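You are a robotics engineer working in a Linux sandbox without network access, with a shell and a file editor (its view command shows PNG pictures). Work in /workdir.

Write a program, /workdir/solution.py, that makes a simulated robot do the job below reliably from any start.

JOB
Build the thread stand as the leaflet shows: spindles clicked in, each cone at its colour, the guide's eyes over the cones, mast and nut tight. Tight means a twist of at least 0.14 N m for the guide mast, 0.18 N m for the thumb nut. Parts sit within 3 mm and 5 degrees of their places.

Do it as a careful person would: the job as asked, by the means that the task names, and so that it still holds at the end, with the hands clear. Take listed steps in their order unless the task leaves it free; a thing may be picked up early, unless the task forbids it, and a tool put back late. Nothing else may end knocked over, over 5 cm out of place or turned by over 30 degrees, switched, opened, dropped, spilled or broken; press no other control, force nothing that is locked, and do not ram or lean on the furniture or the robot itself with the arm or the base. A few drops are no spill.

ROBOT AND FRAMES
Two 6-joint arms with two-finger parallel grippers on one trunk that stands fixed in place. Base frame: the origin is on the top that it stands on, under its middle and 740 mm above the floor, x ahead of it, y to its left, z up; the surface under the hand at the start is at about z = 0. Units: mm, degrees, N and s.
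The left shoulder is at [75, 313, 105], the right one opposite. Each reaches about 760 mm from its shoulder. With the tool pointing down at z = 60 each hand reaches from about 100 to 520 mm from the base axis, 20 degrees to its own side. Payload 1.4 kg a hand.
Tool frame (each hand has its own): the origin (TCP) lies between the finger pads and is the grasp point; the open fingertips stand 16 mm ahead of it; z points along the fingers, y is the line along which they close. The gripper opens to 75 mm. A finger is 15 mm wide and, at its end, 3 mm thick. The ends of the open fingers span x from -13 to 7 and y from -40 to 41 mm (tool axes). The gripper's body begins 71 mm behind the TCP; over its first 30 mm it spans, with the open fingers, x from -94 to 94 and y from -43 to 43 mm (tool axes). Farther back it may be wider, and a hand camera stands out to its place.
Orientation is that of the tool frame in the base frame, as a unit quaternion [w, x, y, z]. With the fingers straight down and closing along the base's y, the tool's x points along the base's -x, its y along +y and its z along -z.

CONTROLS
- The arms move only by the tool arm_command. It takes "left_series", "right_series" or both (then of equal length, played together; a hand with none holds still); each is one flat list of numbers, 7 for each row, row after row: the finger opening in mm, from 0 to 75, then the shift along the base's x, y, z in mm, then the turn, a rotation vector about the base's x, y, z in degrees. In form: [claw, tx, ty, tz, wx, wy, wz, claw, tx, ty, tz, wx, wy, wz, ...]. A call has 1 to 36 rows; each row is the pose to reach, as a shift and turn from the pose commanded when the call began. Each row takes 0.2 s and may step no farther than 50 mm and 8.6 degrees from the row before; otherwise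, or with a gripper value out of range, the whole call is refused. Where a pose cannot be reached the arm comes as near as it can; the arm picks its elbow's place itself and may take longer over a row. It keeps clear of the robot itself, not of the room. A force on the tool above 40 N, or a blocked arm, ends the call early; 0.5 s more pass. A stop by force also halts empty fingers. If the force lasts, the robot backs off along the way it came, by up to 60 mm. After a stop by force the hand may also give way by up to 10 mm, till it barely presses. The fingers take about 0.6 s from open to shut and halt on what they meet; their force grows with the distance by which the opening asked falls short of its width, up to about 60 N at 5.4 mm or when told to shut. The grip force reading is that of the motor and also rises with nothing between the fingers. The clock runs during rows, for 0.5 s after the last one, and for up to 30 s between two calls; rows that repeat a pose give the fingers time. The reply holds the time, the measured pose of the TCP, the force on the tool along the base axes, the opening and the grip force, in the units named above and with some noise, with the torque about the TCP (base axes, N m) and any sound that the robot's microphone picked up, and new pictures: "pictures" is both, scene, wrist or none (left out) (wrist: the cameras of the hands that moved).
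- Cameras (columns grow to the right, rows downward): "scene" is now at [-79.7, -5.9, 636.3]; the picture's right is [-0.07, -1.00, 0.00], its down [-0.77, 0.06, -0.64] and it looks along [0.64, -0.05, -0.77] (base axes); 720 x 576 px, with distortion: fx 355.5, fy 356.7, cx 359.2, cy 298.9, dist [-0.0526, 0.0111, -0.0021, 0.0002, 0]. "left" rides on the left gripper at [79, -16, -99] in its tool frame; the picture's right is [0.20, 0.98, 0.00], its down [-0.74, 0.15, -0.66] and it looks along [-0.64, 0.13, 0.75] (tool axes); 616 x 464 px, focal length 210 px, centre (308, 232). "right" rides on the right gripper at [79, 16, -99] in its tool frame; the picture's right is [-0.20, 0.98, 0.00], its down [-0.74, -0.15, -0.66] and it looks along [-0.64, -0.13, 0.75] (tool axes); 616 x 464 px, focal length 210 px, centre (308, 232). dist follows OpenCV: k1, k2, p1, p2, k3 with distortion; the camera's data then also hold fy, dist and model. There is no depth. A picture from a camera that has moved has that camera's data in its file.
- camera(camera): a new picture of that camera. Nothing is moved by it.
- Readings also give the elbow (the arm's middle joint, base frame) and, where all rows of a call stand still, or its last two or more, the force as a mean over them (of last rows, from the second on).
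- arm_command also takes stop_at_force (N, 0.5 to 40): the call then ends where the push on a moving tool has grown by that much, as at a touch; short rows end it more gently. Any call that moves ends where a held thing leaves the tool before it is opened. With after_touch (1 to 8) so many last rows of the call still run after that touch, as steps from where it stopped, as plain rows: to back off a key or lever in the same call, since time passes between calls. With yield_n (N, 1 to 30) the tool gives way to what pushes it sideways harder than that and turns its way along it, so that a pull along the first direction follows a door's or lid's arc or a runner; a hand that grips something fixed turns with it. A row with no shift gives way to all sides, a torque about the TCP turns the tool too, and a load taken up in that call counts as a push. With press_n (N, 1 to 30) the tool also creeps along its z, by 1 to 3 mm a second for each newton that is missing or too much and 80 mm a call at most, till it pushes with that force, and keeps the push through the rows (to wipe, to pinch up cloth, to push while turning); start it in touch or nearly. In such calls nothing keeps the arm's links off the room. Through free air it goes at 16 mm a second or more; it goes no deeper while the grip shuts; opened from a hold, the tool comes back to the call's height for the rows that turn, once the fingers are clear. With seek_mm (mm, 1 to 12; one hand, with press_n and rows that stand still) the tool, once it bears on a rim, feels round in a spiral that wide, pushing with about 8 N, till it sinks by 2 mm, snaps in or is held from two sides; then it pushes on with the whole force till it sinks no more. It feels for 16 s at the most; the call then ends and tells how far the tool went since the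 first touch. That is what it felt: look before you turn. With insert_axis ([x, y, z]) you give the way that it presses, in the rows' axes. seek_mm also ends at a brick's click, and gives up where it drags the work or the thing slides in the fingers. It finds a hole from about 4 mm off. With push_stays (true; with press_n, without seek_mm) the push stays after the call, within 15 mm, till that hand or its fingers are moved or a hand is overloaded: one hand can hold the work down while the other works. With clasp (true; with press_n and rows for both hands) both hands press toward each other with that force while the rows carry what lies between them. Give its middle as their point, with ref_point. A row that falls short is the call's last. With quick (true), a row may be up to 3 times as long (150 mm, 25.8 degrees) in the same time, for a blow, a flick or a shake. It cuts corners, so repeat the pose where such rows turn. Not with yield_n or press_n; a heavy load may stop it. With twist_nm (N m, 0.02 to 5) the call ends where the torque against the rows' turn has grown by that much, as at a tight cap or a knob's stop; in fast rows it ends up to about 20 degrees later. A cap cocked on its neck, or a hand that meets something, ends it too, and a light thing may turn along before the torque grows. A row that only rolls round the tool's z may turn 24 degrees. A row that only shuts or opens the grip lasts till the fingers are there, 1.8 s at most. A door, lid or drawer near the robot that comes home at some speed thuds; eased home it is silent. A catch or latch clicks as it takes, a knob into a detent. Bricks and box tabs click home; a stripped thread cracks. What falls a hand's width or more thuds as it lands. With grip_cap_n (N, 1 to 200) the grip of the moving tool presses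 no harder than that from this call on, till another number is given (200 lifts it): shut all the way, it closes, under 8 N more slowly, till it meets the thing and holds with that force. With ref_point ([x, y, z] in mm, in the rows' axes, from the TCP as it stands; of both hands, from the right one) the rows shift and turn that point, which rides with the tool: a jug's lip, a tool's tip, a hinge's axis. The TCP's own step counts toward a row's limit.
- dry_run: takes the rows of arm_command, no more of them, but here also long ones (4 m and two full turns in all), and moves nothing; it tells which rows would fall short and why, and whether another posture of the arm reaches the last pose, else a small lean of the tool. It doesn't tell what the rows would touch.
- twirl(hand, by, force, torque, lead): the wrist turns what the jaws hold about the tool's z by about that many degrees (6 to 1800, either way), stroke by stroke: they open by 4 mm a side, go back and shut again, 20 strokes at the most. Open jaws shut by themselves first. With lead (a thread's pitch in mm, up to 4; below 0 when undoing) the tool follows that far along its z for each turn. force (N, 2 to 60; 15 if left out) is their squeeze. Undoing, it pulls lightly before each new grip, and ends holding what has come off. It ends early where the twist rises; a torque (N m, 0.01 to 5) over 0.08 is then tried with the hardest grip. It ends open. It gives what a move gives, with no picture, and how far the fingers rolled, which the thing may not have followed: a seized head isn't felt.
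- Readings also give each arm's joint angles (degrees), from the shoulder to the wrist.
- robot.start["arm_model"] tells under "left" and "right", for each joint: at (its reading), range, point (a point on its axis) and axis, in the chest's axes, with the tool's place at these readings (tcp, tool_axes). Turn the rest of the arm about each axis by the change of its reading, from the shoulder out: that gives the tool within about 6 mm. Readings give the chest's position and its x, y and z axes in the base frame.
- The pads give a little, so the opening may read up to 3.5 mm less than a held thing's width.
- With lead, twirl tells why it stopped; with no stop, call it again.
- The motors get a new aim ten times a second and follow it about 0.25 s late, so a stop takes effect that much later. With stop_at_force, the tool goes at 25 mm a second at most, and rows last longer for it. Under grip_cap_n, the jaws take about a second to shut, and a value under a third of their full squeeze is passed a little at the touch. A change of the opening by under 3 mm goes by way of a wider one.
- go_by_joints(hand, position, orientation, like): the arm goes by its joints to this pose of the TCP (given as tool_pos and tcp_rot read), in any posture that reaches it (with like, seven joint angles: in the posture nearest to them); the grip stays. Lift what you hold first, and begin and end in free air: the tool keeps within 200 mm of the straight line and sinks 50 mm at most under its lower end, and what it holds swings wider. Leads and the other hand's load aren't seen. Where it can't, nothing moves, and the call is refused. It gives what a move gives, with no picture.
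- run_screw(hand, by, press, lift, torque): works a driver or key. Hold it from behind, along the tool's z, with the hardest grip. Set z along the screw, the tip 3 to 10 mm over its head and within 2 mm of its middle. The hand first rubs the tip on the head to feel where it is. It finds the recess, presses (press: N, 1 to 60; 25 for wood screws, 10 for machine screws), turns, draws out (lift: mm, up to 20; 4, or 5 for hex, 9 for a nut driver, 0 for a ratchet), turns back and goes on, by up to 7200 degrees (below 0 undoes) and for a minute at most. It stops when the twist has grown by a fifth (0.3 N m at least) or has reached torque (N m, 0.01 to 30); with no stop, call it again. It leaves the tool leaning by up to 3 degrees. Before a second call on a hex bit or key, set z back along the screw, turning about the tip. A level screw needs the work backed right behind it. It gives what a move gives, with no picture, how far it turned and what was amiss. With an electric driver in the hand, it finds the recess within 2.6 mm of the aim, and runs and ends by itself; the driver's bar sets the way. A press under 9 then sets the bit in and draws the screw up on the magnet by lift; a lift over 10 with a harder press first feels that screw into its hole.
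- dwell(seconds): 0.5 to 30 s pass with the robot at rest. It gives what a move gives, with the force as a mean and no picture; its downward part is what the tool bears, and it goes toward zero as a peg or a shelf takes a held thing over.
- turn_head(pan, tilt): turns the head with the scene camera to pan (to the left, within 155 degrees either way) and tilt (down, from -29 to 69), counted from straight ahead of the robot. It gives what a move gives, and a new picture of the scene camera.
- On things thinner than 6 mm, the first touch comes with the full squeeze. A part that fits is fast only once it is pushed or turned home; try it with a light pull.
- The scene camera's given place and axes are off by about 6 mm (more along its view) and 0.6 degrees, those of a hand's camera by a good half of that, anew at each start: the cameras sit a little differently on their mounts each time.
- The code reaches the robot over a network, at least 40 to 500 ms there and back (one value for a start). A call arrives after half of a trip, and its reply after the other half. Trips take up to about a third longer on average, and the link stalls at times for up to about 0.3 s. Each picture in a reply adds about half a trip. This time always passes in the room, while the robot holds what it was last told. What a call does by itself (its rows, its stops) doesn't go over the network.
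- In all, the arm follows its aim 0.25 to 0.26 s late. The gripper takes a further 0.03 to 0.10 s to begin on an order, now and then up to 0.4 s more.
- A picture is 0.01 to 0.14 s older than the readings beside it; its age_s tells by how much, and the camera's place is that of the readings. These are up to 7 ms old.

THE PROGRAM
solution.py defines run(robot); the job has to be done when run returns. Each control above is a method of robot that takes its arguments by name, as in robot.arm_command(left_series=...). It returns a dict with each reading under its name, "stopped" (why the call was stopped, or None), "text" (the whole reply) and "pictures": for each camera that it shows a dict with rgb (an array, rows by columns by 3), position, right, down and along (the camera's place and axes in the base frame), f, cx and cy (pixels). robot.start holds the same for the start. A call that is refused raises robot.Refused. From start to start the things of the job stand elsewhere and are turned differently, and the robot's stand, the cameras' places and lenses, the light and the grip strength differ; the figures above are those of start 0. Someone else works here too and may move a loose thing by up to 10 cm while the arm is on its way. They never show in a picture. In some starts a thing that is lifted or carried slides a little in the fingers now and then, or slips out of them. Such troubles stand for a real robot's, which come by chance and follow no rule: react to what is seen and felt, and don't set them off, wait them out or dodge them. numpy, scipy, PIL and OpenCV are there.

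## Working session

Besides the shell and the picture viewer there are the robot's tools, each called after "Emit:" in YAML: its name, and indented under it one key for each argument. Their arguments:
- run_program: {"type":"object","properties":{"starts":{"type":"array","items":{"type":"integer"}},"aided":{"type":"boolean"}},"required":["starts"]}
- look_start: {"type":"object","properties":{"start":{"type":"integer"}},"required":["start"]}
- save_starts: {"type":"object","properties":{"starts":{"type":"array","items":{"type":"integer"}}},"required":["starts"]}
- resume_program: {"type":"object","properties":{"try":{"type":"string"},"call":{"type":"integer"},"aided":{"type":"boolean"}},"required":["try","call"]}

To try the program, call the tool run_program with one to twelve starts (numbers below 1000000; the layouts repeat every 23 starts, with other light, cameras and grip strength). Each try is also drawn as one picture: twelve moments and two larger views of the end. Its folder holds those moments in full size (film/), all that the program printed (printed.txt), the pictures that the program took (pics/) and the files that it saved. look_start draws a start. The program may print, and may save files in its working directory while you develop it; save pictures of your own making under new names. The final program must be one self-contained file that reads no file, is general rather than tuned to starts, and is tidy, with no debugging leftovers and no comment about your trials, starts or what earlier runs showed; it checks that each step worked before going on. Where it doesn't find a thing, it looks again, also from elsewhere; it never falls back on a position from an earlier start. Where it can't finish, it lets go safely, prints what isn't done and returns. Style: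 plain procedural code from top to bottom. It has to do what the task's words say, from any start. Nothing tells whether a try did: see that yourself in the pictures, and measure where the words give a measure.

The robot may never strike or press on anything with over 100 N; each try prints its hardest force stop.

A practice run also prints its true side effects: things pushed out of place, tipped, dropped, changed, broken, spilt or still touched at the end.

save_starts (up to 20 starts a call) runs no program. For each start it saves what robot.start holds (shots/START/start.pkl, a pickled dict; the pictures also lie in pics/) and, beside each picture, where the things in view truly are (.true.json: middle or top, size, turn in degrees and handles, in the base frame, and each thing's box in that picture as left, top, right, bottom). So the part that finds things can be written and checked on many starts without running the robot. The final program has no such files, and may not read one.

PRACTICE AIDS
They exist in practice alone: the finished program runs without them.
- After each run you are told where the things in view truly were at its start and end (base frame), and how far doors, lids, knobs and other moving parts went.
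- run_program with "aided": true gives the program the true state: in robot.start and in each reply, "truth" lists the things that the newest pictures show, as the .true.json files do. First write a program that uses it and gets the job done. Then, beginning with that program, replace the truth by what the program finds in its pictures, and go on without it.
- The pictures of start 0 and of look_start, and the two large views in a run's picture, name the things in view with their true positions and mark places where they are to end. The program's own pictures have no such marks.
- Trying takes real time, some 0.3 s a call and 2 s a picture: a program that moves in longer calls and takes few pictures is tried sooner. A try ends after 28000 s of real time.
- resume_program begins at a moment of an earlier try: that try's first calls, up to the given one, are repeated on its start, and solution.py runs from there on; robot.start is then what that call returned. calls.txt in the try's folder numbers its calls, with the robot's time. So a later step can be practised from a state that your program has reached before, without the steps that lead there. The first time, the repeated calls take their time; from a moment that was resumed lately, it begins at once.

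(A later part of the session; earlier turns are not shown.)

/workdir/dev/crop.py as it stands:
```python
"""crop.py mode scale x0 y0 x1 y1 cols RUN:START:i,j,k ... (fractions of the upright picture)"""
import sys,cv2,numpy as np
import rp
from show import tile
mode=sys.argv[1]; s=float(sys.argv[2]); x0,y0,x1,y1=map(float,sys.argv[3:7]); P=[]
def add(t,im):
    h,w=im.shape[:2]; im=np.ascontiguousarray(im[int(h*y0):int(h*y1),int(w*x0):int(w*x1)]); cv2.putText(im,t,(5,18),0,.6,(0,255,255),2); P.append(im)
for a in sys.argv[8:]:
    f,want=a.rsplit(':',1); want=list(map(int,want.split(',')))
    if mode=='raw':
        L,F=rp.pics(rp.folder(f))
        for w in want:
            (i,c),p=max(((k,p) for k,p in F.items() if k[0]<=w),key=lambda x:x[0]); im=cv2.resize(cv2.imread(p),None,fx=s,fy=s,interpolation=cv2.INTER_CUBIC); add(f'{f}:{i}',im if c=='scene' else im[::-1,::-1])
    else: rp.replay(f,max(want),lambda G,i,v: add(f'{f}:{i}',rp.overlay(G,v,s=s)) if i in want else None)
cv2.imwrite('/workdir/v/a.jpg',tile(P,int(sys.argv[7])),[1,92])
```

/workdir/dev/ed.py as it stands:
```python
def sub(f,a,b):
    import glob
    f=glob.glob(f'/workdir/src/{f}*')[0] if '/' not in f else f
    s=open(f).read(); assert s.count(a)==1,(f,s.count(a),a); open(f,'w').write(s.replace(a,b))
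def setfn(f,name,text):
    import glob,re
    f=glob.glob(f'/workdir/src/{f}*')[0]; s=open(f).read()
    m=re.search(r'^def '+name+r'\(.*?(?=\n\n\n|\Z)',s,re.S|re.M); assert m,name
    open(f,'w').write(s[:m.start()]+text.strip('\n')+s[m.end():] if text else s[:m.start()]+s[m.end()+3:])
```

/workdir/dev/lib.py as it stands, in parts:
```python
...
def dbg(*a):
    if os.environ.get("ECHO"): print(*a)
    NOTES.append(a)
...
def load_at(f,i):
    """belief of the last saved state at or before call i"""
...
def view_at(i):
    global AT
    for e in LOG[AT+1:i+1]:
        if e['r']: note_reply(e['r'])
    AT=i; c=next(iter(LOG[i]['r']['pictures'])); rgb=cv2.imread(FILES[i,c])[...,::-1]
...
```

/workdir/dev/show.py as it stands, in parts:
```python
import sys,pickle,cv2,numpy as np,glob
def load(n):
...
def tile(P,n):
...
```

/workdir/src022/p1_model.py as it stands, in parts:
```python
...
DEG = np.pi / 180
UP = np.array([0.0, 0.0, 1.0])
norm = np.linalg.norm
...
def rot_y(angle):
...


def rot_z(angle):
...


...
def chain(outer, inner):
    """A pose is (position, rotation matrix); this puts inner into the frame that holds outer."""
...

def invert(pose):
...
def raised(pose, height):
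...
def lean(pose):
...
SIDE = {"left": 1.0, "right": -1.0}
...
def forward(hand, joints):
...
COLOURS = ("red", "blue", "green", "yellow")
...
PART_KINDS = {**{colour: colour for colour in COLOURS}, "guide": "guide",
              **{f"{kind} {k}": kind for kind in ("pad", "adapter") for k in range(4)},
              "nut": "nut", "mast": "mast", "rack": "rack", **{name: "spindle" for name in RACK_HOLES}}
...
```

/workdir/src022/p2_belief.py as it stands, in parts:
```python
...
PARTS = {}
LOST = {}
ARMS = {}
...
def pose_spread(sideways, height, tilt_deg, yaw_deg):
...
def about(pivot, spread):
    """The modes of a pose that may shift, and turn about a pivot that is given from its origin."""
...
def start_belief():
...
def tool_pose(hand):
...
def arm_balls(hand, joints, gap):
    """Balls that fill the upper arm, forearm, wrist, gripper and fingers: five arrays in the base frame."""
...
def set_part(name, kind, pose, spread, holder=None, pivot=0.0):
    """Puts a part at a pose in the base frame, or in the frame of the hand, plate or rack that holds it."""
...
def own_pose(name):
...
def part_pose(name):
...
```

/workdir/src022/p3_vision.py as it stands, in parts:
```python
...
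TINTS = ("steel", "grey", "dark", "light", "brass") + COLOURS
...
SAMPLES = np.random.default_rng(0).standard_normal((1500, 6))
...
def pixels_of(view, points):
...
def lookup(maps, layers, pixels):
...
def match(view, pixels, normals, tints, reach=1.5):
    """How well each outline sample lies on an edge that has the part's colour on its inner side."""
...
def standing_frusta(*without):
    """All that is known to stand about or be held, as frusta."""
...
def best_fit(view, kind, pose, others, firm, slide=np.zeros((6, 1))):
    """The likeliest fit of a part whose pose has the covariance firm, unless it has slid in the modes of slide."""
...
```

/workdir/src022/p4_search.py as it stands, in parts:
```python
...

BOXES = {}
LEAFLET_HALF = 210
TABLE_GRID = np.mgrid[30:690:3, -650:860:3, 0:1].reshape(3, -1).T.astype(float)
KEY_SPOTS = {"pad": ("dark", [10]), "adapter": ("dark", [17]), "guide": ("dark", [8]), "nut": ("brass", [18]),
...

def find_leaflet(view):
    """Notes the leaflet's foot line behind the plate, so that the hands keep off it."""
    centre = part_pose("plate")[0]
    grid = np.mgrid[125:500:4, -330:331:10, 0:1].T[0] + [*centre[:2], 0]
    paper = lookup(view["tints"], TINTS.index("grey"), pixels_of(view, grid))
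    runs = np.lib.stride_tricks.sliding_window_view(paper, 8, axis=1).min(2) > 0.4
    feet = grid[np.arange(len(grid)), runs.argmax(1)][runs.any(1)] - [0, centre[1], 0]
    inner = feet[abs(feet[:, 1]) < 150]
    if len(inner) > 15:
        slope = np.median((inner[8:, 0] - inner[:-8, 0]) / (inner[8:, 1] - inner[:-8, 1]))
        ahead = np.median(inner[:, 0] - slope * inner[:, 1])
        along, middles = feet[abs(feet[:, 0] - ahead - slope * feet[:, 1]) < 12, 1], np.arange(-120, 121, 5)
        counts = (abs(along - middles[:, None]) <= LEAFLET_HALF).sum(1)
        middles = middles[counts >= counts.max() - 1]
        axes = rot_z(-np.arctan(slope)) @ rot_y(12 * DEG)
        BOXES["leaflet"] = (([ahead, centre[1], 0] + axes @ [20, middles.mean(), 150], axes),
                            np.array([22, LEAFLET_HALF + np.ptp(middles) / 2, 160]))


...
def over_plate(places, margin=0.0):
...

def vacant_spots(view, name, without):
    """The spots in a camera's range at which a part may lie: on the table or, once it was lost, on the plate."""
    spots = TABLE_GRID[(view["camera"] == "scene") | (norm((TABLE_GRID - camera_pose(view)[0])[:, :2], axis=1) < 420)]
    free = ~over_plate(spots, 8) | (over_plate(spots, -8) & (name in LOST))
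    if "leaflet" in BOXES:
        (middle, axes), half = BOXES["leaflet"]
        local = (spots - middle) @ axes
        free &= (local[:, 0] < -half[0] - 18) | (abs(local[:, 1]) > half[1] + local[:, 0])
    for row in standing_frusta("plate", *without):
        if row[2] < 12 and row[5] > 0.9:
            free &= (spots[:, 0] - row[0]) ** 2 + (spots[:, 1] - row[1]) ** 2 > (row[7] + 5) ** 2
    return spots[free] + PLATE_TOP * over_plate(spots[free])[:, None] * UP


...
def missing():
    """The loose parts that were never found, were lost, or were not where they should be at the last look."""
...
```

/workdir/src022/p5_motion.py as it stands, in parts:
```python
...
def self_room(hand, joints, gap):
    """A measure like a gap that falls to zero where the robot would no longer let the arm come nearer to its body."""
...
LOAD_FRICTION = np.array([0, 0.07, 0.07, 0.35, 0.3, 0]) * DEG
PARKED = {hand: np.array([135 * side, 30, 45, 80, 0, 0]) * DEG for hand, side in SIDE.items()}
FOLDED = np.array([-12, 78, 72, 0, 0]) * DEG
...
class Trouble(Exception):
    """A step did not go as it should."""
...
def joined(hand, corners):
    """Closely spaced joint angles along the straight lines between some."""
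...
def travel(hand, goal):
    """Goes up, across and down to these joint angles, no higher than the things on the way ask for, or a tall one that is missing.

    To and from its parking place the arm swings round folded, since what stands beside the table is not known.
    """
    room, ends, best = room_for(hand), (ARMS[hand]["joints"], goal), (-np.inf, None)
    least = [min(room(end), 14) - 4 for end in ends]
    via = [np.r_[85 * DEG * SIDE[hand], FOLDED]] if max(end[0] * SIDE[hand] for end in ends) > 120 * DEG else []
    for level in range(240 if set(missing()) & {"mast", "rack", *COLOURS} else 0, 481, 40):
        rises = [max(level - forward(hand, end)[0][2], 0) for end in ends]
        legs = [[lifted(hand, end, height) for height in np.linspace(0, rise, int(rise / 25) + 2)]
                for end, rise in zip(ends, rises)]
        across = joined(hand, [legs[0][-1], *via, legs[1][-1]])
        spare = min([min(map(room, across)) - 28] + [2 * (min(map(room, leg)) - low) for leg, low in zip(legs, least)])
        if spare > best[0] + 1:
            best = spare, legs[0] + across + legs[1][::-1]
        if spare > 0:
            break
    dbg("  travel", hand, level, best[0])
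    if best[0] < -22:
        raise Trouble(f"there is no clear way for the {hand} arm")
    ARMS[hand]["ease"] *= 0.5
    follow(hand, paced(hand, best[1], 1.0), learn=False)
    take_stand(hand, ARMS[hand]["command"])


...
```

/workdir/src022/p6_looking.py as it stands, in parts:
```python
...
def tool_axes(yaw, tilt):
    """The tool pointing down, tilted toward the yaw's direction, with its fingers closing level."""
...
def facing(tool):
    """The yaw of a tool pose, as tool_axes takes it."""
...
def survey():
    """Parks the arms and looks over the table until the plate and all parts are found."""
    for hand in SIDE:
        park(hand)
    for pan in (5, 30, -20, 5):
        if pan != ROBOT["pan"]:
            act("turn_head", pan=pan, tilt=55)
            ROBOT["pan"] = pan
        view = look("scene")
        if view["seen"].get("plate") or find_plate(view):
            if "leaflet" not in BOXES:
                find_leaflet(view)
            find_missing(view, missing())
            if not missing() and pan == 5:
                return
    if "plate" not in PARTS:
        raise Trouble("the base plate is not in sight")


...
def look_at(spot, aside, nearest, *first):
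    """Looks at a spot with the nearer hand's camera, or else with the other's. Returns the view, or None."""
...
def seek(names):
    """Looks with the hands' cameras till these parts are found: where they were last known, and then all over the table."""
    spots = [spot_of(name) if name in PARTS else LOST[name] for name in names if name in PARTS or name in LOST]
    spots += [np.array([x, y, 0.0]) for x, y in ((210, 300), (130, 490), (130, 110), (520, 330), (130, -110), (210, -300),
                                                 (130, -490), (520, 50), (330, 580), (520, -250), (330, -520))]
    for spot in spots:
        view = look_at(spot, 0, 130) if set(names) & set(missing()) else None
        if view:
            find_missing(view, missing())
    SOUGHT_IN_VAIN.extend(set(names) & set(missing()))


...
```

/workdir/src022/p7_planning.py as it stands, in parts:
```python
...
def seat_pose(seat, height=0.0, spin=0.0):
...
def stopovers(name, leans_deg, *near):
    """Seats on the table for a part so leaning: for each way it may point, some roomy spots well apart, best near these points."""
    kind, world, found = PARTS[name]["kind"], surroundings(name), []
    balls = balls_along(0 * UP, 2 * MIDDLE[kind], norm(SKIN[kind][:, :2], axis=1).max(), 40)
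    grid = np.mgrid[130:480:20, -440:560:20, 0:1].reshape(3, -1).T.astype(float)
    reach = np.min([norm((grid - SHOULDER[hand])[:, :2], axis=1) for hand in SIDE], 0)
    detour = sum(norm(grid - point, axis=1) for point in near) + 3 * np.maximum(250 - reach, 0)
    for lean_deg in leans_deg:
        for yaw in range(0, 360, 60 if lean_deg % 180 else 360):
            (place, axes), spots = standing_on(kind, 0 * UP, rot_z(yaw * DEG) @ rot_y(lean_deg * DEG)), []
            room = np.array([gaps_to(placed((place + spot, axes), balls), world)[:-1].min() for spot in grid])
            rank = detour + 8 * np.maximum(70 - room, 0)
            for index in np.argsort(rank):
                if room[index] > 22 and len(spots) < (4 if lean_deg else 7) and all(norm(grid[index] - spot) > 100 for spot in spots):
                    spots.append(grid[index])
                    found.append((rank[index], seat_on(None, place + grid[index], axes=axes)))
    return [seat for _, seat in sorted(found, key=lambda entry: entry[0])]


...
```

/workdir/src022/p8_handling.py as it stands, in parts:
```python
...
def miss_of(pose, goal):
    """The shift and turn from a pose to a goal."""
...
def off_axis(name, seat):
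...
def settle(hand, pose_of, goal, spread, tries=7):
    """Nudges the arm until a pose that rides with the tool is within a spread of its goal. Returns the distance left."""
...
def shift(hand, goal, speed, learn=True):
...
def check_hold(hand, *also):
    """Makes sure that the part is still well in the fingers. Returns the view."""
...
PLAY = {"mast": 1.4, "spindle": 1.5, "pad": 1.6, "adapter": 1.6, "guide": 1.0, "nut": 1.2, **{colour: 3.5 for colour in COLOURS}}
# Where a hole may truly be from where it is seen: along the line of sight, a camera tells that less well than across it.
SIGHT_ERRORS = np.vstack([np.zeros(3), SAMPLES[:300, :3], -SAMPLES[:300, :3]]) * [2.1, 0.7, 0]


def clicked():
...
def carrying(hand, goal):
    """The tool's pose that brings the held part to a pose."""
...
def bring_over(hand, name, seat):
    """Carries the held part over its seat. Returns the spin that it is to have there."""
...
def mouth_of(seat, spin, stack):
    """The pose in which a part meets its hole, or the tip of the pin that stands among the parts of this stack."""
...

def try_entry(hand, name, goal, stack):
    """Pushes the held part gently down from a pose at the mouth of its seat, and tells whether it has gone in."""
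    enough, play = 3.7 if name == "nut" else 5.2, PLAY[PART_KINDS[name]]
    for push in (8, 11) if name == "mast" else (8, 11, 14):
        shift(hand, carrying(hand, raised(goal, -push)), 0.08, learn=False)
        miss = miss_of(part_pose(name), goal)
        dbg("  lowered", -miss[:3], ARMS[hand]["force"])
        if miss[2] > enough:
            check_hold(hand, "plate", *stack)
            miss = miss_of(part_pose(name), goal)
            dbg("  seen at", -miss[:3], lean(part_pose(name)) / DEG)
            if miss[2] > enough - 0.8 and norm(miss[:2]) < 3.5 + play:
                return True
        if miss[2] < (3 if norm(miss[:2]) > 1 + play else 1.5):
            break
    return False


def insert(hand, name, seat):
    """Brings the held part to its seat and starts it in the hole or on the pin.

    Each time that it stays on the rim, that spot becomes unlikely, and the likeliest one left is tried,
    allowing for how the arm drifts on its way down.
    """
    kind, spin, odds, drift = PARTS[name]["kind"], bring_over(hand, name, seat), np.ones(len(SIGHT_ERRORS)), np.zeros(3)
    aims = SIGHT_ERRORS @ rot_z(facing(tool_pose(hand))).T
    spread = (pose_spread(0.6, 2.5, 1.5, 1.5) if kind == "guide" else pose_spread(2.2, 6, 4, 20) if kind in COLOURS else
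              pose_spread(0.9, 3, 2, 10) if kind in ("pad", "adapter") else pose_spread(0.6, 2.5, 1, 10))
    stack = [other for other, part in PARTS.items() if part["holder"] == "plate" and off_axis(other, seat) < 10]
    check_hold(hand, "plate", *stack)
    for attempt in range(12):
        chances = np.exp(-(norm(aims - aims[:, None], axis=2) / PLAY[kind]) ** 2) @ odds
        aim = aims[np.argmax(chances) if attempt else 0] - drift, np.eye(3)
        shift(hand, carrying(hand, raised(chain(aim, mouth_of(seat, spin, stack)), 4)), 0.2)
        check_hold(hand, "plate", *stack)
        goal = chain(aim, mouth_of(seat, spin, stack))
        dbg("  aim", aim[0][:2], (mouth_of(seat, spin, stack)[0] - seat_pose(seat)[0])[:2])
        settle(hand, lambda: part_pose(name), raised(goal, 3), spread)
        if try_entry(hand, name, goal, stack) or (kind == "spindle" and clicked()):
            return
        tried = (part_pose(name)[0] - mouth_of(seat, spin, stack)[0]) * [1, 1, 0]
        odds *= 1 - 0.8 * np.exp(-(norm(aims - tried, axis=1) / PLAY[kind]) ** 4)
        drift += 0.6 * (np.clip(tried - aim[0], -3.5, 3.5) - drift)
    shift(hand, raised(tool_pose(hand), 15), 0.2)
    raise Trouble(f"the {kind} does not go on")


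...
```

```bash
cd /workdir; export OMP_NUM_THREADS=1; for k in mast spindle pad adapter guide nut; do echo "== $k"; python3 dev/ins3.py $k 2 17 18 20 21 22 | awk '/^0/{h=$1" "$4;n=0;next} {n++; if(n==1)f=$3; if($0~/screw|press|down/) print h,"n="n,"first",f,"| last",$2,$3,$(NF-1)}' | sed 's/_start/:/' | cut -c2-; done
```

```text
== mast
18:47 40 n=4 first (-1.7,0.5,-1.5) | last 0.7,-0.8: (2.6,-0.7,-4.1) S(0.5,-0.1,-8.6)
18:48 80 n=2 first (5.0,1.1,-0.7) | last 0.0,0.0: (2.5,2.5,-3.9) S(0.8,1.2,-6.4)
20:110 50 n=2 first (2.6,1.8,-2.5) | last -1.3,-0.8: (2.6,-0.5,-3.2) S(0.9,-0.5,-9.1)
21:117 30 n=2 first (-2.9,0.4,-1.9) | last 1.8,-0.3: (-1.9,-0.1,-7.9) S(-1.7,0.7,-8.2)
== spindle
18:47 20 n=3 first (-1.4,-0.5,-0.9) | last 1.1,-0.6: (-0.8,1.4,-10.2) S(-1.2,0.1,-9.6)
18:48 20 n=2 first (-2.4,0.9,-1.2) | last 0.2,0.0: (0.5,0.1,-10.0) S(-1.3,0.1,-9.9)
18:59 40 n=3 first (-0.5,-2.8,-1.9) | last -0.3,0.3: (-0.9,0.6,-10.0) S(-0.7,-0.1,-9.9)
18:63 20 n=2 first (1.6,-1.4,-0.2) | last -0.2,0.1: (0.2,0.5,-5.9) S(-1.2,-0.0,-9.1)
18:73 40 n=2 first (-0.2,-1.7,-1.0) | last 0.0,0.4: (0.0,1.5,-6.1) S(-0.4,0.0,-5.9)
18:73 40 n=4 first (1.5,-1.8,-1.1) | last -0.6,1.0: (-0.1,1.5,-7.5) S(-0.5,0.2,-10.7)
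18:74 50 n=2 first (5.1,-4.9,0.1) | last 0.0,0.0: (0.4,-0.4,-5.4) S(-0.4,-0.4,-5.5)
18:85 50 n=2 first (3.9,-3.8,-0.2) | last 0.0,0.0: (0.1,-0.0,-8.1) S(-0.1,-0.4,-8.5)
18:85 75 n=2 first (2.0,0.2,-1.1) | last -0.4,-0.1: (-0.5,1.2,-9.4) S(0.9,0.2,-9.1)
20:101 65 n=2 first (1.3,-1.0,-0.7) | last -1.2,1.0: (0.4,-0.4,-8.6) S(0.0,-0.1,-8.6)
20:101 65 n=4 first (4.6,3.5,-1.3) | last -2.6,0.1: (-0.6,-1.2,-6.4) S(0.4,0.0,-6.9)
20:104 50 n=2 first (4.5,-0.5,-1.0) | last -2.1,0.5: (-2.6,-0.9,-8.0) S(1.8,0.8,-8.4)
20:110 70 n=2 first (3.5,0.2,-0.6) | last -2.1,-0.1: (1.6,0.3,-3.9) S(0.5,0.6,-7.9)
21:115 40 n=2 first (7.9,2.1,-0.5) | last -2.1,0.0: (-1.5,0.6,-7.2) S(-1.2,0.6,-7.3)
21:127 50 n=2 first (4.7,-3.3,-0.1) | last -2.0,0.6: (-1.7,0.6,-7.8) S(-1.5,0.4,-7.4)
21:136 40 n=2 first (5.2,0.4,-0.9) | last -2.1,0.0: (-2.1,-0.4,-7.8) S(-1.2,0.1,-7.5)
22:139 20 n=2 first (-0.7,0.6,-1.2) | last 1.8,-0.5: (-0.2,-0.6,-10.2) S(-1.1,0.4,-9.8)
22:144 50 n=6 first (5.5,-3.5,-0.2) | last -2.4,1.3: (0.2,0.5,-5.8) S(-0.4,0.3,-6.1)
22:145 -60 n=2 first (-2.0,2.1,-2.3) | last 1.3,-1.3: (1.0,-0.7,-6.4) S(1.1,-0.2,-5.5)
22:148 75 n=3 first (1.4,1.2,-1.8) | last -3.4,-0.9: (-1.4,1.7,-7.5) S(-2.1,0.2,-6.9)
22:148 50 n=2 first (1.7,-0.1,-1.4) | last -1.8,0.1: (0.0,-1.6,-5.0) S(-0.3,0.2,-10.8)
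22:152 70 n=2 first (6.0,0.3,-0.2) | last -3.0,0.1: (-2.0,-0.5,-8.9) S(-1.5,-0.2,-9.5)
== pad
18:48 10 n=2 first (-0.6,0.6,-2.1) | last 0.9,-0.2: (1.7,-0.0,-7.8) S(-0.3,-0.2,-7.6)
18:48 10 n=3 first (-0.5,0.6,-2.3) | last 1.2,-0.5: (2.1,-0.1,-4.9) S(0.4,-0.6,-9.8)
18:73 0 n=2 first (-0.9,-1.3,-1.4) | last 0.4,0.5: (1.2,0.3,-7.8) S(1.0,-0.9,-7.7)
18:74 40 n=2 first (2.0,-2.0,-0.7) | last 0.0,0.0: (0.4,0.6,-9.7) S(0.4,-0.5,-9.7)
20:92 40 n=2 first (0.4,-1.2,-0.5) | last -0.3,1.5: (0.4,1.2,-7.5) S(0.1,-0.6,-7.5)
21:135 10 n=2 first (-1.4,0.4,-1.4) | last 1.3,-0.5: (0.8,-0.4,-8.3) S(-0.4,-0.8,-7.9)
22:145 40 n=3 first (0.3,-0.3,-1.3) | last 1.4,0.6: (1.8,2.0,-8.1) S(0.6,0.6,-8.1)
== adapter
18:79 40 n=11 first (0.5,-0.3,-1.1) | last 2.1,1.2: (2.8,-0.2,-9.2) S(2.4,0.4,-9.6)
20:92 40 n=4 first (1.2,-2.0,-1.6) | last -0.4,2.5: (1.1,1.7,-9.1) S(0.9,-0.4,-9.2)
21:115 40 n=2 first (-1.0,1.2,-1.4) | last 1.0,-1.1: (2.0,-0.3,-8.5) S(2.4,-0.5,-8.2)
22:143 20 n=3 first (3.6,-3.2,22.6) | last 1.6,-0.2: (1.9,0.9,-21.3) S(0.0,0.7,-21.4)
22:145 40 n=4 first (0.1,-0.4,-1.4) | last 0.8,1.8: (1.1,1.2,-1.6) S(2.2,0.1,-14.0)
== guide
18:48 40 n=6 first (0.4,0.4,-0.7) | last 1.1,1.1: (1.5,1.6,-8.9) S(0.5,0.0,-8.6)
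18:54 30 n=5 first (0.6,0.3,0.5) | last -1.4,0.1: (-1.5,-0.5,-9.0) S(0.0,0.6,-10.1)
18:73 30 n=2 first (-0.2,-0.8,-0.7) | last 0.3,0.5: (1.5,0.1,-4.4) S(-0.1,-0.5,-10.1)
18:74 40 n=6 first (-0.1,1.5,-0.3) | last -1.6,-0.0: (0.7,0.3,-5.5) S(-0.3,0.3,-5.3)
20:101 40 n=2 first (1.7,-1.6,-0.9) | last -1.1,1.0: (-0.1,0.8,-8.8) S(0.4,-0.2,-8.5)
20:110 30 n=2 first (-0.4,-0.3,-0.7) | last 1.0,0.4: (1.4,0.2,-10.2) S(0.3,0.6,-10.4)
21:135 30 n=2 first (-0.7,0.5,-0.7) | last 1.2,-0.5: (1.5,-0.5,-4.7) S(0.1,-0.9,-10.8)
22:140 40 n=5 first (0.9,-1.3,-0.4) | last 2.3,0.2: (2.3,-0.7,-7.8) S(1.0,-0.7,-7.6)
22:144 40 n=2 first (-0.2,0.7,-0.3) | last 1.4,-0.5: (1.4,-0.7,-9.4) S(1.3,-0.0,-9.7)
22:145 30 n=2 first (-0.1,-0.3,-0.8) | last 1.7,0.2: (0.7,-0.8,-8.5) S(0.2,-0.2,-8.5)
== nut
18:47 40 n=3 first (-0.1,0.4,-0.9) | last 1.3,0.4: (2.1,-0.1,-4.7) S(0.5,-0.3,-4.8)
18:73 40 n=2 first (-0.4,-0.1,-1.3) | last 0.9,-0.0: (2.0,1.2,-4.9) S(1.1,0.2,-5.1)
18:79 40 n=6 first (0.2,0.4,-0.7) | last 1.7,-0.3: (2.4,-0.5,-4.6) S(1.4,-0.2,-4.6)
20:95 40 n=3 first (-0.5,0.0,-0.5) | last 2.1,-0.2: (1.4,-0.9,-4.1) S(0.5,-0.2,-4.2)
21:117 40 n=3 first (2.1,0.4,-1.2) | last -0.3,-0.9: (0.9,-0.6,-1.5) S(4.1,-0.2,-4.8)
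21:118 40 n=2 first (0.0,0.5,-0.6) | last 0.3,-1.2: (1.6,-0.6,-4.5) S(0.7,-0.0,-4.3)
21:126 40 n=2 first (0.7,-1.0,0.0) | last -0.7,1.0: (0.6,1.2,-3.9) S(-0.1,0.3,-4.0)
21:134 60 n=12 first (1.7,-0.8,-0.7) | last 0.8,0.1: (2.8,-0.8,-4.4) S(3.0,-0.4,-4.0)
21:135 40 n=2 first (-0.5,-0.0,-1.4) | last 1.3,0.0: (2.4,1.1,-5.0) S(1.2,0.2,-4.7)
21:137 40 n=2 first (-1.2,-0.7,-1.0) | last 1.2,0.6: (2.1,1.5,-5.0) S(1.4,0.4,-4.6)
22:139 45 n=2 first (-0.3,-0.3,-0.9) | last 1.8,0.1: (1.1,-0.1,-5.0) S(2.9,-0.1,-3.6)
22:146 70 n=10 first (4.5,-0.3,0.4) | last -5.0,0.4: (-6.4,0.2,-4.1) S(-7.3,0.9,-4.4)
22:152 70 n=3 first (-0.1,1.3,-1.3) | last -1.5,-0.4: (-0.7,-0.6,-4.3) S(-1.0,-0.5,-4.9)
```

```bash
cd /workdir/dev; export OMP_NUM_THREADS=1; cat ed.py; cat > e4.py <<'EOF'
from ed import *
sub('p8','''# Where a hole may truly be from where it is seen: along the line of sight, a camera tells that less well than across it.
SIGHT_ERRORS = np.vstack([np.zeros(3), SAMPLES[:300, :3], -SAMPLES[:300, :3]]) * [2.1, 0.7, 0]
''','''# Where to feel for a hole, beyond and to the left of where it is seen; a camera tells distance less well than direction.
AIMS = [(0, 0), (1.6, 0), (-1.6, 0), (0.8, 1.1), (0.8, -1.1), (3, 0), (-1, -1.2), (-1, 1.2), (2.2, 1), (2.2, -1), (-3, 0),
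        (0, 2.2), (0, -2.2), (4.2, 0)]
''')
setfn('p8','try_entry','''def try_entry(hand, name, mouth, aim, stack):
    """Pushes the held part gently down at an offset from the mouth of its seat, and tells whether it has gone in."""
    enough, play = 3.7 if name == "nut" else 5.2, PLAY[PART_KINDS[name]]
    for push in (8, 11) if name == "mast" else (8, 11, 14):
        shift(hand, carrying(hand, raised(chain(aim, mouth), -push)), 0.08, learn=False)
        miss = miss_of(part_pose(name), mouth)
        dbg("  lowered", -miss[:3] - aim[0], ARMS[hand]["force"])
        if miss[2] > enough:
            check_hold(hand, "plate", *stack)
            miss = miss_of(part_pose(name), mouth)
            dbg("  seen at", -miss[:3] - aim[0], lean(part_pose(name)) / DEG)
            if miss[2] > enough - 0.8 and norm(miss[:2]) < 3.5 + play:
                return True
        if miss[2] < (3 if norm(miss[:2] + aim[0][:2]) > 1 + play else 1.5):
            break
    return False
''')
setfn('p8','insert','''def insert(hand, name, seat):
    """Brings the held part to its seat and starts it in the hole or on the pin, feeling about while it stays on the rim."""
    kind, spin = PARTS[name]["kind"], bring_over(hand, name, seat)
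    spread = (pose_spread(0.6, 2.5, 1.5, 1.5) if kind == "guide" else pose_spread(2.2, 6, 4, 20) if kind in COLOURS else
              pose_spread(0.9, 3, 2, 10) if kind in ("pad", "adapter") else pose_spread(0.6, 2.5, 1, 10))
    stack = [other for other, part in PARTS.items() if part["holder"] == "plate" and off_axis(other, seat) < 10]
    check_hold(hand, "plate", *stack)
    for ahead, aside in AIMS:
        aim = rot_z(facing(tool_pose(hand))) @ [ahead, aside, 0], np.eye(3)
        shift(hand, carrying(hand, raised(chain(aim, mouth_of(seat, spin, stack)), 4)), 0.2)
        check_hold(hand, "plate", *stack)
        mouth = mouth_of(seat, spin, stack)
        dbg("  aim", aim[0][:2], (mouth[0] - seat_pose(seat)[0])[:2])
        settle(hand, lambda: part_pose(name), raised(chain(aim, mouth), 3), spread)
        if try_entry(hand, name, mouth, aim, stack) or (kind == "spindle" and clicked()):
            return
    shift(hand, raised(tool_pose(hand), 15), 0.2)
    raise Trouble(f"the {kind} does not go on")
''')
# table
sub('p4','''def find_leaflet(view):''','''def find_table(view):
    """Notes where the wood ends on either side. Nothing is sought or set down beyond that, and a wall stands at the left end."""
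    for hand, side in SIDE.items():
        grid = np.mgrid[400:720:20, 360:1100:5, 0:1].T[0] * [1, side, 1]
        wood = lookup(view["tints"], TINTS.index("grey"), pixels_of(view, grid)) < 0.4
        TABLE_ENDS[hand] = grid[np.cumsum(wood.mean(1) - 0.6).argmax(), 0, 1]
    BOXES["side wall"] = (np.array([0, TABLE_ENDS["left"] + 120, 400]), np.eye(3)), np.array([1500, 100, 500])


def find_leaflet(view):''')
sub('p4','''BOXES = {}
''','''BOXES = {}
TABLE_ENDS = {}
''')
sub('p4','''def vacant_spots(''','''def within_table(places, margin):
    return (places[..., 1] > TABLE_ENDS["right"] + margin) & (places[..., 1] < TABLE_ENDS["left"] - margin)


def vacant_spots(''')
sub('p4','''    free = ~over_plate(spots, 8) | (over_plate(spots, -8) & (name in LOST))
''','''    free = within_table(spots, 20) & (~over_plate(spots, 8) | (over_plate(spots, -8) & (name in LOST)))
''')
sub('p4','30:690:3, -650:860:3','30:690:3, -750:1000:3')
sub('p6','''            if "leaflet" not in BOXES:
''','''            if not TABLE_ENDS:
                find_table(view)
            if "leaflet" not in BOXES:
''')
sub('p6','''view = look_at(spot, 0, 130) if set(names) & set(missing()) else None''','''view = look_at(spot, 0, 130) if set(names) & set(missing()) and within_table(spot, 0) else None''')
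sub('p7','''    reach = np.min(''','''    grid = grid[within_table(grid, 110)]
    reach = np.min(''')
EOF
python3 e4.py; cat > w2.py <<'EOF'
from lib import *
import lib
E=[]
for d in sorted(glob.glob('/workdir/runs/01[789]_start*')+glob.glob('/workdir/runs/02[012]_start*'),key=lambda d:int(d.split('start')[1])%23):
    S=sorted(int(x.split('_')[-1][:-4]) for x in glob.glob(d+'/state_*.pkl'))
    if not S: continue
    f=f"{int(d.split('/')[-1][:3])}:{d.split('start')[1]}"
    load_at(f,S[0])
    i=min((k[0] for k in lib.FILES if k[1]=='scene' and 0<k[0]<12),default=0)
    if not i: continue
    lib.AT=0; v=view_at(i); find_table(v); y=part_pose('plate')[0][1]
    print(f"{f}:{TABLE_ENDS['left']-y:.0f},{TABLE_ENDS['right']-y:.0f}",end='  ')
EOF
python3 w2.py
```

```text
def sub(f,a,b):
    import glob
    f=glob.glob(f'/workdir/src/{f}*')[0] if '/' not in f else f
    s=open(f).read(); assert s.count(a)==1,(f,s.count(a),a); open(f,'w').write(s.replace(a,b))
def setfn(f,name,text):
    import glob,re
    f=glob.glob(f'/workdir/src/{f}*')[0]; s=open(f).read()
    m=re.search(r'^def '+name+r'\(.*?(?=\n\n\n|\Z)',s,re.S|re.M); assert m,name
    open(f,'w').write(s[:m.start()]+text.strip('\n')+s[m.end():] if text else s[:m.start()]+s[m.end()+3:])
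21:115:719,-721  20:92:720,-720  17:47:719,-721  18:47:719,-721  22:139:717,-718  20:93:716,-719  17:48:716,-719  18:48:716,-714  21:117:717,-713  22:140:716,-719  17:49:721,-724  20:95:712,-718  21:118:712,-718  18:73:717,-713  22:142:717,-713  18:74:719,-721  22:143:718,-722  20:97:717,-723  17:52:718,-712  22:144:719,-716  17:53:716,-724  18:53:715,-720  22:145:713,-722  17:54:714,-721  18:54:716,-719  22:146:715,-720  17:55:716,-1049  20:101:716,-724  21:124:718,-722  18:79:717,-723  22:148:719,-1046  21:126:721,-714  20:103:718,-1047  17:58:714,-721  20:104:712,-718  21:127:712,-718  18:59:716,-714  17:59:716,-714  22:151:792,-713  18:83:720,-715  22:152:718,-717  18:84:714,-716  22:153:716,-714  18:85:718,-717  20:108:720,-720  18:63:717,-718  17:63:717,-718  22:155:716,-719  20:110:714,-721  21:133:715,-720  17:65:713,-712  21:134:714,-716  21:135:720,-715  20:112:719,-711  21:136:720,-720  20:113:717,-718  17:68:717,-713  20:114:715,-715  21:137:715,-715  
```

```bash
cd /workdir/dev; export OMP_NUM_THREADS=1; cat > w3.py <<'EOF'
from lib import *
start_belief()
def ext(path):
    B=[np.vstack(arm_balls('left',j,75)) for j in path]
    return max((b[:,1]+b[:,3]).max() for b in B).round(), (B[-1][:,1]+B[-1][:,3]).max().round(), (B[-1][:,0]-B[-1][:,3]).min().round(), min(self_room('left',j,75) for j in path).round()
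for P in ([135,30,45,80],[140,30,45,80],[140,22,52,80],[140,15,55,80],[138,15,58,80]):
    p=np.r_[P,0,0]*DEG
    print(P,forward('left',p)[0],ext(joined('left',[np.r_[85*DEG,FOLDED],p])),ext(joined('left',[np.r_[85*DEG,FOLDED],np.r_[115*DEG,FOLDED],p])))
EOF
python3 w3.py; python3 crop.py raw 1 0 0 1 1 2 22:142:4,6 22:153:8
```

```text
[135, 30, 45, 80] [-247.51  607.51  218.66] (np.float64(727.0), np.float64(703.0), np.float64(-343.0), np.float64(382.0)) (np.float64(703.0), np.float64(703.0), np.float64(-343.0), np.float64(382.0))
[140, 30, 45, 80] [-273.15  579.54  218.66] (np.float64(717.0), np.float64(676.0), np.float64(-368.0), np.float64(382.0)) (np.float64(682.0), np.float64(676.0), np.float64(-368.0), np.float64(382.0))
[140, 22, 52, 80] [-249.29  559.53  239.76] (np.float64(698.0), np.float64(655.0), np.float64(-343.0), np.float64(381.0)) (np.float64(663.0), np.float64(655.0), np.float64(-343.0), np.float64(381.0))
[140, 15, 55, 80] [-231.22  544.36  270.13] (np.float64(681.0), np.float64(636.0), np.float64(-320.0), np.float64(381.0)) (np.float64(647.0), np.float64(636.0), np.float64(-320.0), np.float64(381.0))
[138, 15, 58, 80] [-218.72  550.96  254.97] (np.float64(683.0), np.float64(645.0), np.float64(-311.0), np.float64(379.0)) (np.float64(652.0), np.float64(645.0), np.float64(-311.0), np.float64(379.0))Traceback (most recent call last):
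  File "/workdir/dev/crop.py", line 13, in <module>
    (i,c),p=max(((k,p) for k,p in F.items() if k[0]<=w),key=lambda x:x[0]); im=cv2.resize(cv2.imread(p),None,fx=s,fy=s,interpolation=cv2.INTER_CUBIC); add(f'{f}:{i}',im if c=='scene' else im[::-1,::-1])
            ~~~^^^^^^^^^^^^^^^^^^^^^^^^^^^^^^^^^^^^^^^^^^^^^^^^^^^^^^^^^^^
ValueError: max() iterable argument is empty
```

View /workdir/v/a.jpg

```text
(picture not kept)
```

```bash
cd /workdir/dev; export OMP_NUM_THREADS=1; cat > e5.py <<'EOF'
from ed import *
sub('p5','[135 * side, 30, 45, 80, 0, 0]','[140 * side, 28, 45, 80, 0, 0]')
sub('p5','''    via = [np.r_[85 * DEG * SIDE[hand], FOLDED]] if max(end[0] * SIDE[hand] for end in ends) > 120 * DEG else []
''','''    swings = [end[0] * SIDE[hand] / DEG for end in ends]
    via = [np.r_[np.clip(swing, 85, 118) * DEG * SIDE[hand], FOLDED] for swing in swings if max(swings) > 120]
''')
sub('p4','TABLE_ENDS["left"] + 120','TABLE_ENDS["left"] + 140')
sub('p4','and a wall stands at the left end','and a wall is close to the left end')
EOF
python3 e5.py; cat > w4.py <<'EOF'
from lib import *
import lib
def merits(view,name):
    part,others=PARTS[name],standing_frusta(name,"plate","rack"); tool=tool_pose(part['holder']); out=[]
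    for sw in range(-40,41,10):
        pose=chain(tool,chain(chain((9*UP,rot_y(sw*DEG)),(-9*UP,np.eye(3))),own_pose(name)))
        root=about(tool[0]+9*tool[1][:,2]-pose[0],pose_spread(2,2,3,3))
        fit=best_fit(view,part['kind'],pose,others,root@root.T)
        out.append(fit['snug']+fit['score']-0.008*norm(fit['guess'])**2 if fit else 0)
    return np.array(out)
import re
for d in sorted(glob.glob('/workdir/runs/02[012]_start*')):
    f=f"{int(d.split('/')[-1][:3])}:{d.split('start')[1]}"
    if not os.path.exists(d+'/dbg.txt'): continue
    n=9
    for l in open(d+'/dbg.txt'):
        m=re.match(r'\[(\d+)\] PLAN (\S+)(?: \d)? (left|right) \S+ (\S+)',l)
        if m: n=0 if m[2]=='nut' else 9; hand,tilt=m[3],float(m[4])
        m=re.match(r'\[(\d+)\] +held',l)
        if m and n<2:
            i=int(m[1]); n+=1
            try: load_at(f,i); v=view_at(i)
            except Exception: continue
            axes=tool_axes(0,tilt*DEG); grip=(18*UP-axes@[1.5-1.4,0,9.5],axes)
            set_part('nut','nut',invert(grip),pose_spread(1,1,1,1),hand)
            M=merits(v,'nut'); print(f,i,tilt,M,M.argmax()*10-40,round(M.max()-M[4],2))
EOF
python3 w4.py
```

```text
20:101 1030 40.0 [0.81 0.73 0.83 1.49 1.58 1.46 1.09 1.14 1.1 ] 0 0.0
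20:101 1075 -110.0 [0.8  1.18 1.19 1.41 1.48 1.41 0.82 0.89 1.  ] 0 0.0
20:101 1092 60.0 [0.71 0.69 1.3  1.4  1.52 1.4  0.99 0.81 0.72] 0 0.0
20:101 1095 60.0 [0.9  0.86 1.48 1.54 1.55 1.61 0.94 0.81 0.73] 10 0.06
20:103 773 40.0 [0.98 0.82 1.   1.3  1.49 1.41 1.04 1.08 1.17] 0 0.0
20:103 804 40.0 [0.73 0.65 0.84 1.1  1.17 1.13 0.94 0.91 0.91] 0 0.0
20:103 807 40.0 [0.78 0.61 0.89 1.08 1.29 1.22 0.97 0.86 0.92] 0 0.0
20:104 98 20.0 [0.   0.   0.66 0.75 0.   0.   0.   0.   0.8 ] 40 0.8
20:110 838 30.0 [0.66 0.87 0.83 1.58 1.68 1.61 1.01 0.98 1.03] 0 0.0
20:110 868 40.0 [0.9  0.92 0.92 1.32 1.42 1.32 1.07 1.02 1.04] 0 0.0
20:110 871 40.0 [0.84 0.65 0.82 1.13 1.22 1.09 0.94 0.88 0.94] 0 0.0
20:92 1252 40.0 [0.99 0.91 1.06 1.52 1.6  1.49 1.25 1.25 1.29] 0 0.0
20:92 1368 110.0 [0.97 1.14 1.23 1.36 1.42 1.36 1.   1.19 0.96] 0 0.0
20:92 1391 65.0 [0.73 1.26 1.31 1.52 1.59 1.49 1.03 0.87 0.72] 0 0.0
20:92 1394 65.0 [0.96 1.19 1.23 1.37 1.36 1.19 0.86 0.77 0.73] -10 0.01
20:95 806 40.0 [0.74 0.74 0.83 1.52 1.59 1.46 1.2  1.23 1.18] 0 0.0
20:95 809 40.0 [0.67 0.61 0.78 1.1  1.26 1.2  0.94 0.97 1.  ] 0 0.0
21:115 647 40.0 [0.73 0.69 0.85 1.39 1.49 1.38 1.03 1.11 1.07] 0 0.0
21:115 650 40.0 [0.72 0.67 0.88 1.29 1.43 1.38 0.94 0.94 1.05] 0 0.0
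21:117 655 40.0 [0.84 0.71 0.99 1.36 1.5  1.43 1.02 1.12 1.09] 0 0.0
21:117 689 -140.0 [0.8  0.76 0.91 1.15 1.25 1.18 1.07 1.04 1.03] 0 0.0
21:117 724 50.0 [0.38 0.44 0.78 1.38 1.42 1.15 1.1  0.9  0.71] 0 0.0
21:117 727 50.0 [0.42 0.64 0.75 0.93 1.14 0.86 0.81 0.77 0.66] 0 0.0
21:117 931 40.0 [0.78 0.64 0.81 1.3  1.39 1.3  1.04 1.06 0.97] 0 0.0
21:117 934 40.0 [0.68 0.6  0.79 1.21 1.32 1.04 1.05 0.97 0.76] 0 0.0
21:118 605 40.0 [0.83 0.74 1.03 1.47 1.56 1.46 1.2  1.23 1.29] 0 0.0
21:118 608 40.0 [0.89 0.68 0.97 1.15 1.38 1.34 1.04 0.94 0.88] 0 0.0
21:124 718 40.0 [0.83 0.72 1.03 1.4  1.47 1.39 1.12 1.17 1.23] 0 0.0
21:124 721 40.0 [0.83 0.59 0.81 1.08 1.34 1.27 1.02 0.89 0.93] 0 0.0
21:126 699 40.0 [0.95 0.89 1.06 1.52 1.64 1.57 1.22 1.29 1.25] 0 0.0
21:126 702 40.0 [0.74 0.72 0.89 1.07 1.26 1.23 1.04 0.89 1.  ] 0 0.0
21:127 736 40.0 [0.79 0.77 0.81 1.46 1.54 1.46 1.02 1.16 1.16] 0 0.0
21:127 739 40.0 [0.9  0.83 0.88 1.6  1.7  1.63 1.23 1.31 1.29] 0 0.0
21:133 634 50.0 [0.55 0.58 0.74 1.01 1.01 0.92 0.87 0.77 0.62] 0 0.0
21:133 637 50.0 [0.5  0.66 0.71 0.92 0.9  0.95 0.77 0.71 0.64] 10 0.06
21:134 630 60.0 [0.68 0.82 1.47 1.57 1.65 1.54 0.96 0.87 0.68] 0 0.0
21:134 633 60.0 [0.65 0.73 1.   1.33 1.37 1.03 0.82 0.7  0.54] 0 0.0
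21:135 608 40.0 [0.7  0.57 0.81 1.42 1.52 1.45 1.12 1.1  1.13] 0 0.0
21:135 611 40.0 [0.54 0.6  0.63 1.26 1.36 1.3  1.04 1.04 0.87] 0 0.0
21:136 612 40.0 [0.85 0.81 0.93 1.39 1.53 1.35 1.06 1.04 1.2 ] 0 0.0
21:136 615 40.0 [0.89 0.86 0.93 1.32 1.39 1.33 1.   1.16 1.07] 0 0.0
21:137 626 40.0 [0.67 0.69 0.82 1.42 1.51 1.42 1.09 1.12 1.04] 0 0.0
21:137 629 40.0 [0.65 0.67 0.8  1.09 1.31 1.26 0.96 0.96 0.84] 0 0.0
22:139 885 55.0 [0.69 0.68 1.02 1.56 1.57 1.44 1.07 0.92 0.74] 0 0.0
22:139 916 -140.0 [0.89 0.9  1.01 1.19 1.36 1.16 1.   1.17 1.13] 0 0.0
22:139 919 -140.0 [0.72 0.71 0.8  1.14 1.22 1.15 0.89 1.07 1.  ] 0 0.0
22:139 935 65.0 [1.45 1.62 1.6  1.15 1.32 1.31 0.96 0.83 0.7 ] -30 0.3
22:139 938 65.0 [1.25 1.43 1.42 1.25 1.13 1.09 1.09 0.97 0.95] -30 0.29
22:139 1114 45.0 [0.58 0.5  0.55 1.35 1.36 1.34 1.21 1.09 0.94] 0 0.0
22:139 1117 45.0 [0.69 0.64 0.83 1.12 1.15 1.12 1.09 0.96 0.87] 0 0.0
22:140 900 40.0 [0.9  0.76 0.93 1.51 1.64 1.57 1.28 1.24 1.2 ] 0 0.0
22:140 930 40.0 [1.03 0.93 1.11 1.44 1.56 1.45 1.07 1.11 1.09] 0 0.0
22:140 969 40.0 [0.88 0.74 0.86 1.26 1.52 1.43 1.15 1.1  1.11] 0 0.0
22:140 972 40.0 [0.84 0.8  0.9  1.18 1.31 1.26 1.04 1.07 0.97] 0 0.0
22:143 1868 40.0 [0.88 0.79 1.02 1.52 1.6  1.49 1.14 1.16 1.2 ] 0 0.0
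22:143 1906 -140.0 [0.8  0.86 0.92 1.08 1.32 1.25 1.04 1.1  1.08] 0 0.0
22:143 1909 -140.0 [0.84 0.69 0.8  0.98 1.11 1.17 0.94 1.07 1.  ] 10 0.06
22:143 1926 65.0 [1.42 1.56 1.56 1.31 1.37 1.22 1.01 0.82 0.7 ] -30 0.19
22:143 1929 65.0 [1.26 1.37 1.32 0.78 1.02 0.96 0.95 0.94 0.86] -30 0.36
22:144 1235 40.0 [0.74 0.62 0.91 1.4  1.5  1.39 1.07 1.09 1.13] 0 0.0
22:144 1270 -140.0 [0.82 0.81 0.83 0.93 1.18 0.8  0.84 1.02 0.98] 0 0.0
22:144 1273 -140.0 [0.84 0.91 0.95 1.16 1.28 1.05 0.99 1.14 1.04] 0 0.0
22:144 1315 45.0 [0.44 0.49 0.71 0.9  1.25 1.19 0.98 1.   0.83] 0 0.0
22:144 1318 45.0 [0.63 0.51 0.73 0.82 1.02 1.   0.89 0.77 0.68] 0 0.0
22:145 1471 0.0 [1.63 1.66 1.43 1.57 1.72 1.54 1.08 1.21 1.1 ] 0 0.0
22:145 1508 40.0 [0.99 0.87 1.07 1.53 1.63 1.56 1.29 1.38 1.42] 0 0.0
22:145 1511 40.0 [0.79 0.75 0.89 1.08 1.34 1.29 1.05 0.98 1.1 ] 0 0.0
22:146 1025 50.0 [0.54 0.51 0.77 1.32 1.41 1.31 1.24 0.98 0.86] 0 0.0
22:146 1061 110.0 [0.93 1.09 1.25 1.44 1.51 1.44 1.1  1.12 0.96] 0 0.0
22:146 1064 110.0 [0.98 1.17 1.34 1.45 1.54 1.44 1.09 1.17 0.72] 0 0.0
22:146 1080 70.0 [1.22 1.25 1.1  1.59 1.62 1.4  1.04 0.84 0.77] 0 0.0
22:146 1083 70.0 [0.95 1.2  1.29 1.25 1.19 1.08 0.9  0.8  0.72] -20 0.09
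22:148 1672 40.0 [0.82 0.76 0.92 1.45 1.59 1.48 1.08 1.1  1.02] 0 0.0
22:148 1717 50.0 [0.58 0.67 0.8  1.08 1.25 1.2  1.03 0.91 0.77] 0 0.0
22:148 1720 50.0 [0.66 0.75 0.88 1.14 1.27 1.19 1.02 0.96 0.83] 0 0.0
22:152 866 40.0 [0.85 0.77 0.93 1.43 1.53 1.48 1.14 1.17 1.2 ] 0 0.0
22:152 905 150.0 [0.69 0.98 1.1  1.23 1.3  1.15 0.98 0.89 0.93] 0 0.0
22:152 908 150.0 [0.81 1.18 1.09 1.21 1.47 1.3  1.17 0.95 0.84] 0 0.0
22:152 929 70.0 [1.47 1.6  1.48 1.36 1.26 1.01 0.83 0.79 0.74] -30 0.35
22:152 932 70.0 [1.08 1.39 1.38 1.13 1.17 1.13 0.96 0.87 0.81] -30 0.21
22:155 1109 40.0 [0.9  0.92 0.88 1.61 1.7  1.61 1.33 1.4  1.31] 0 0.0
22:155 1144 40.0 [0.82 0.75 0.98 1.42 1.5  1.39 1.02 1.08 1.03] 0 0.0
22:155 1147 40.0 [0.74 0.63 0.79 1.11 1.23 1.14 0.91 0.87 0.89] 0 0.0
```

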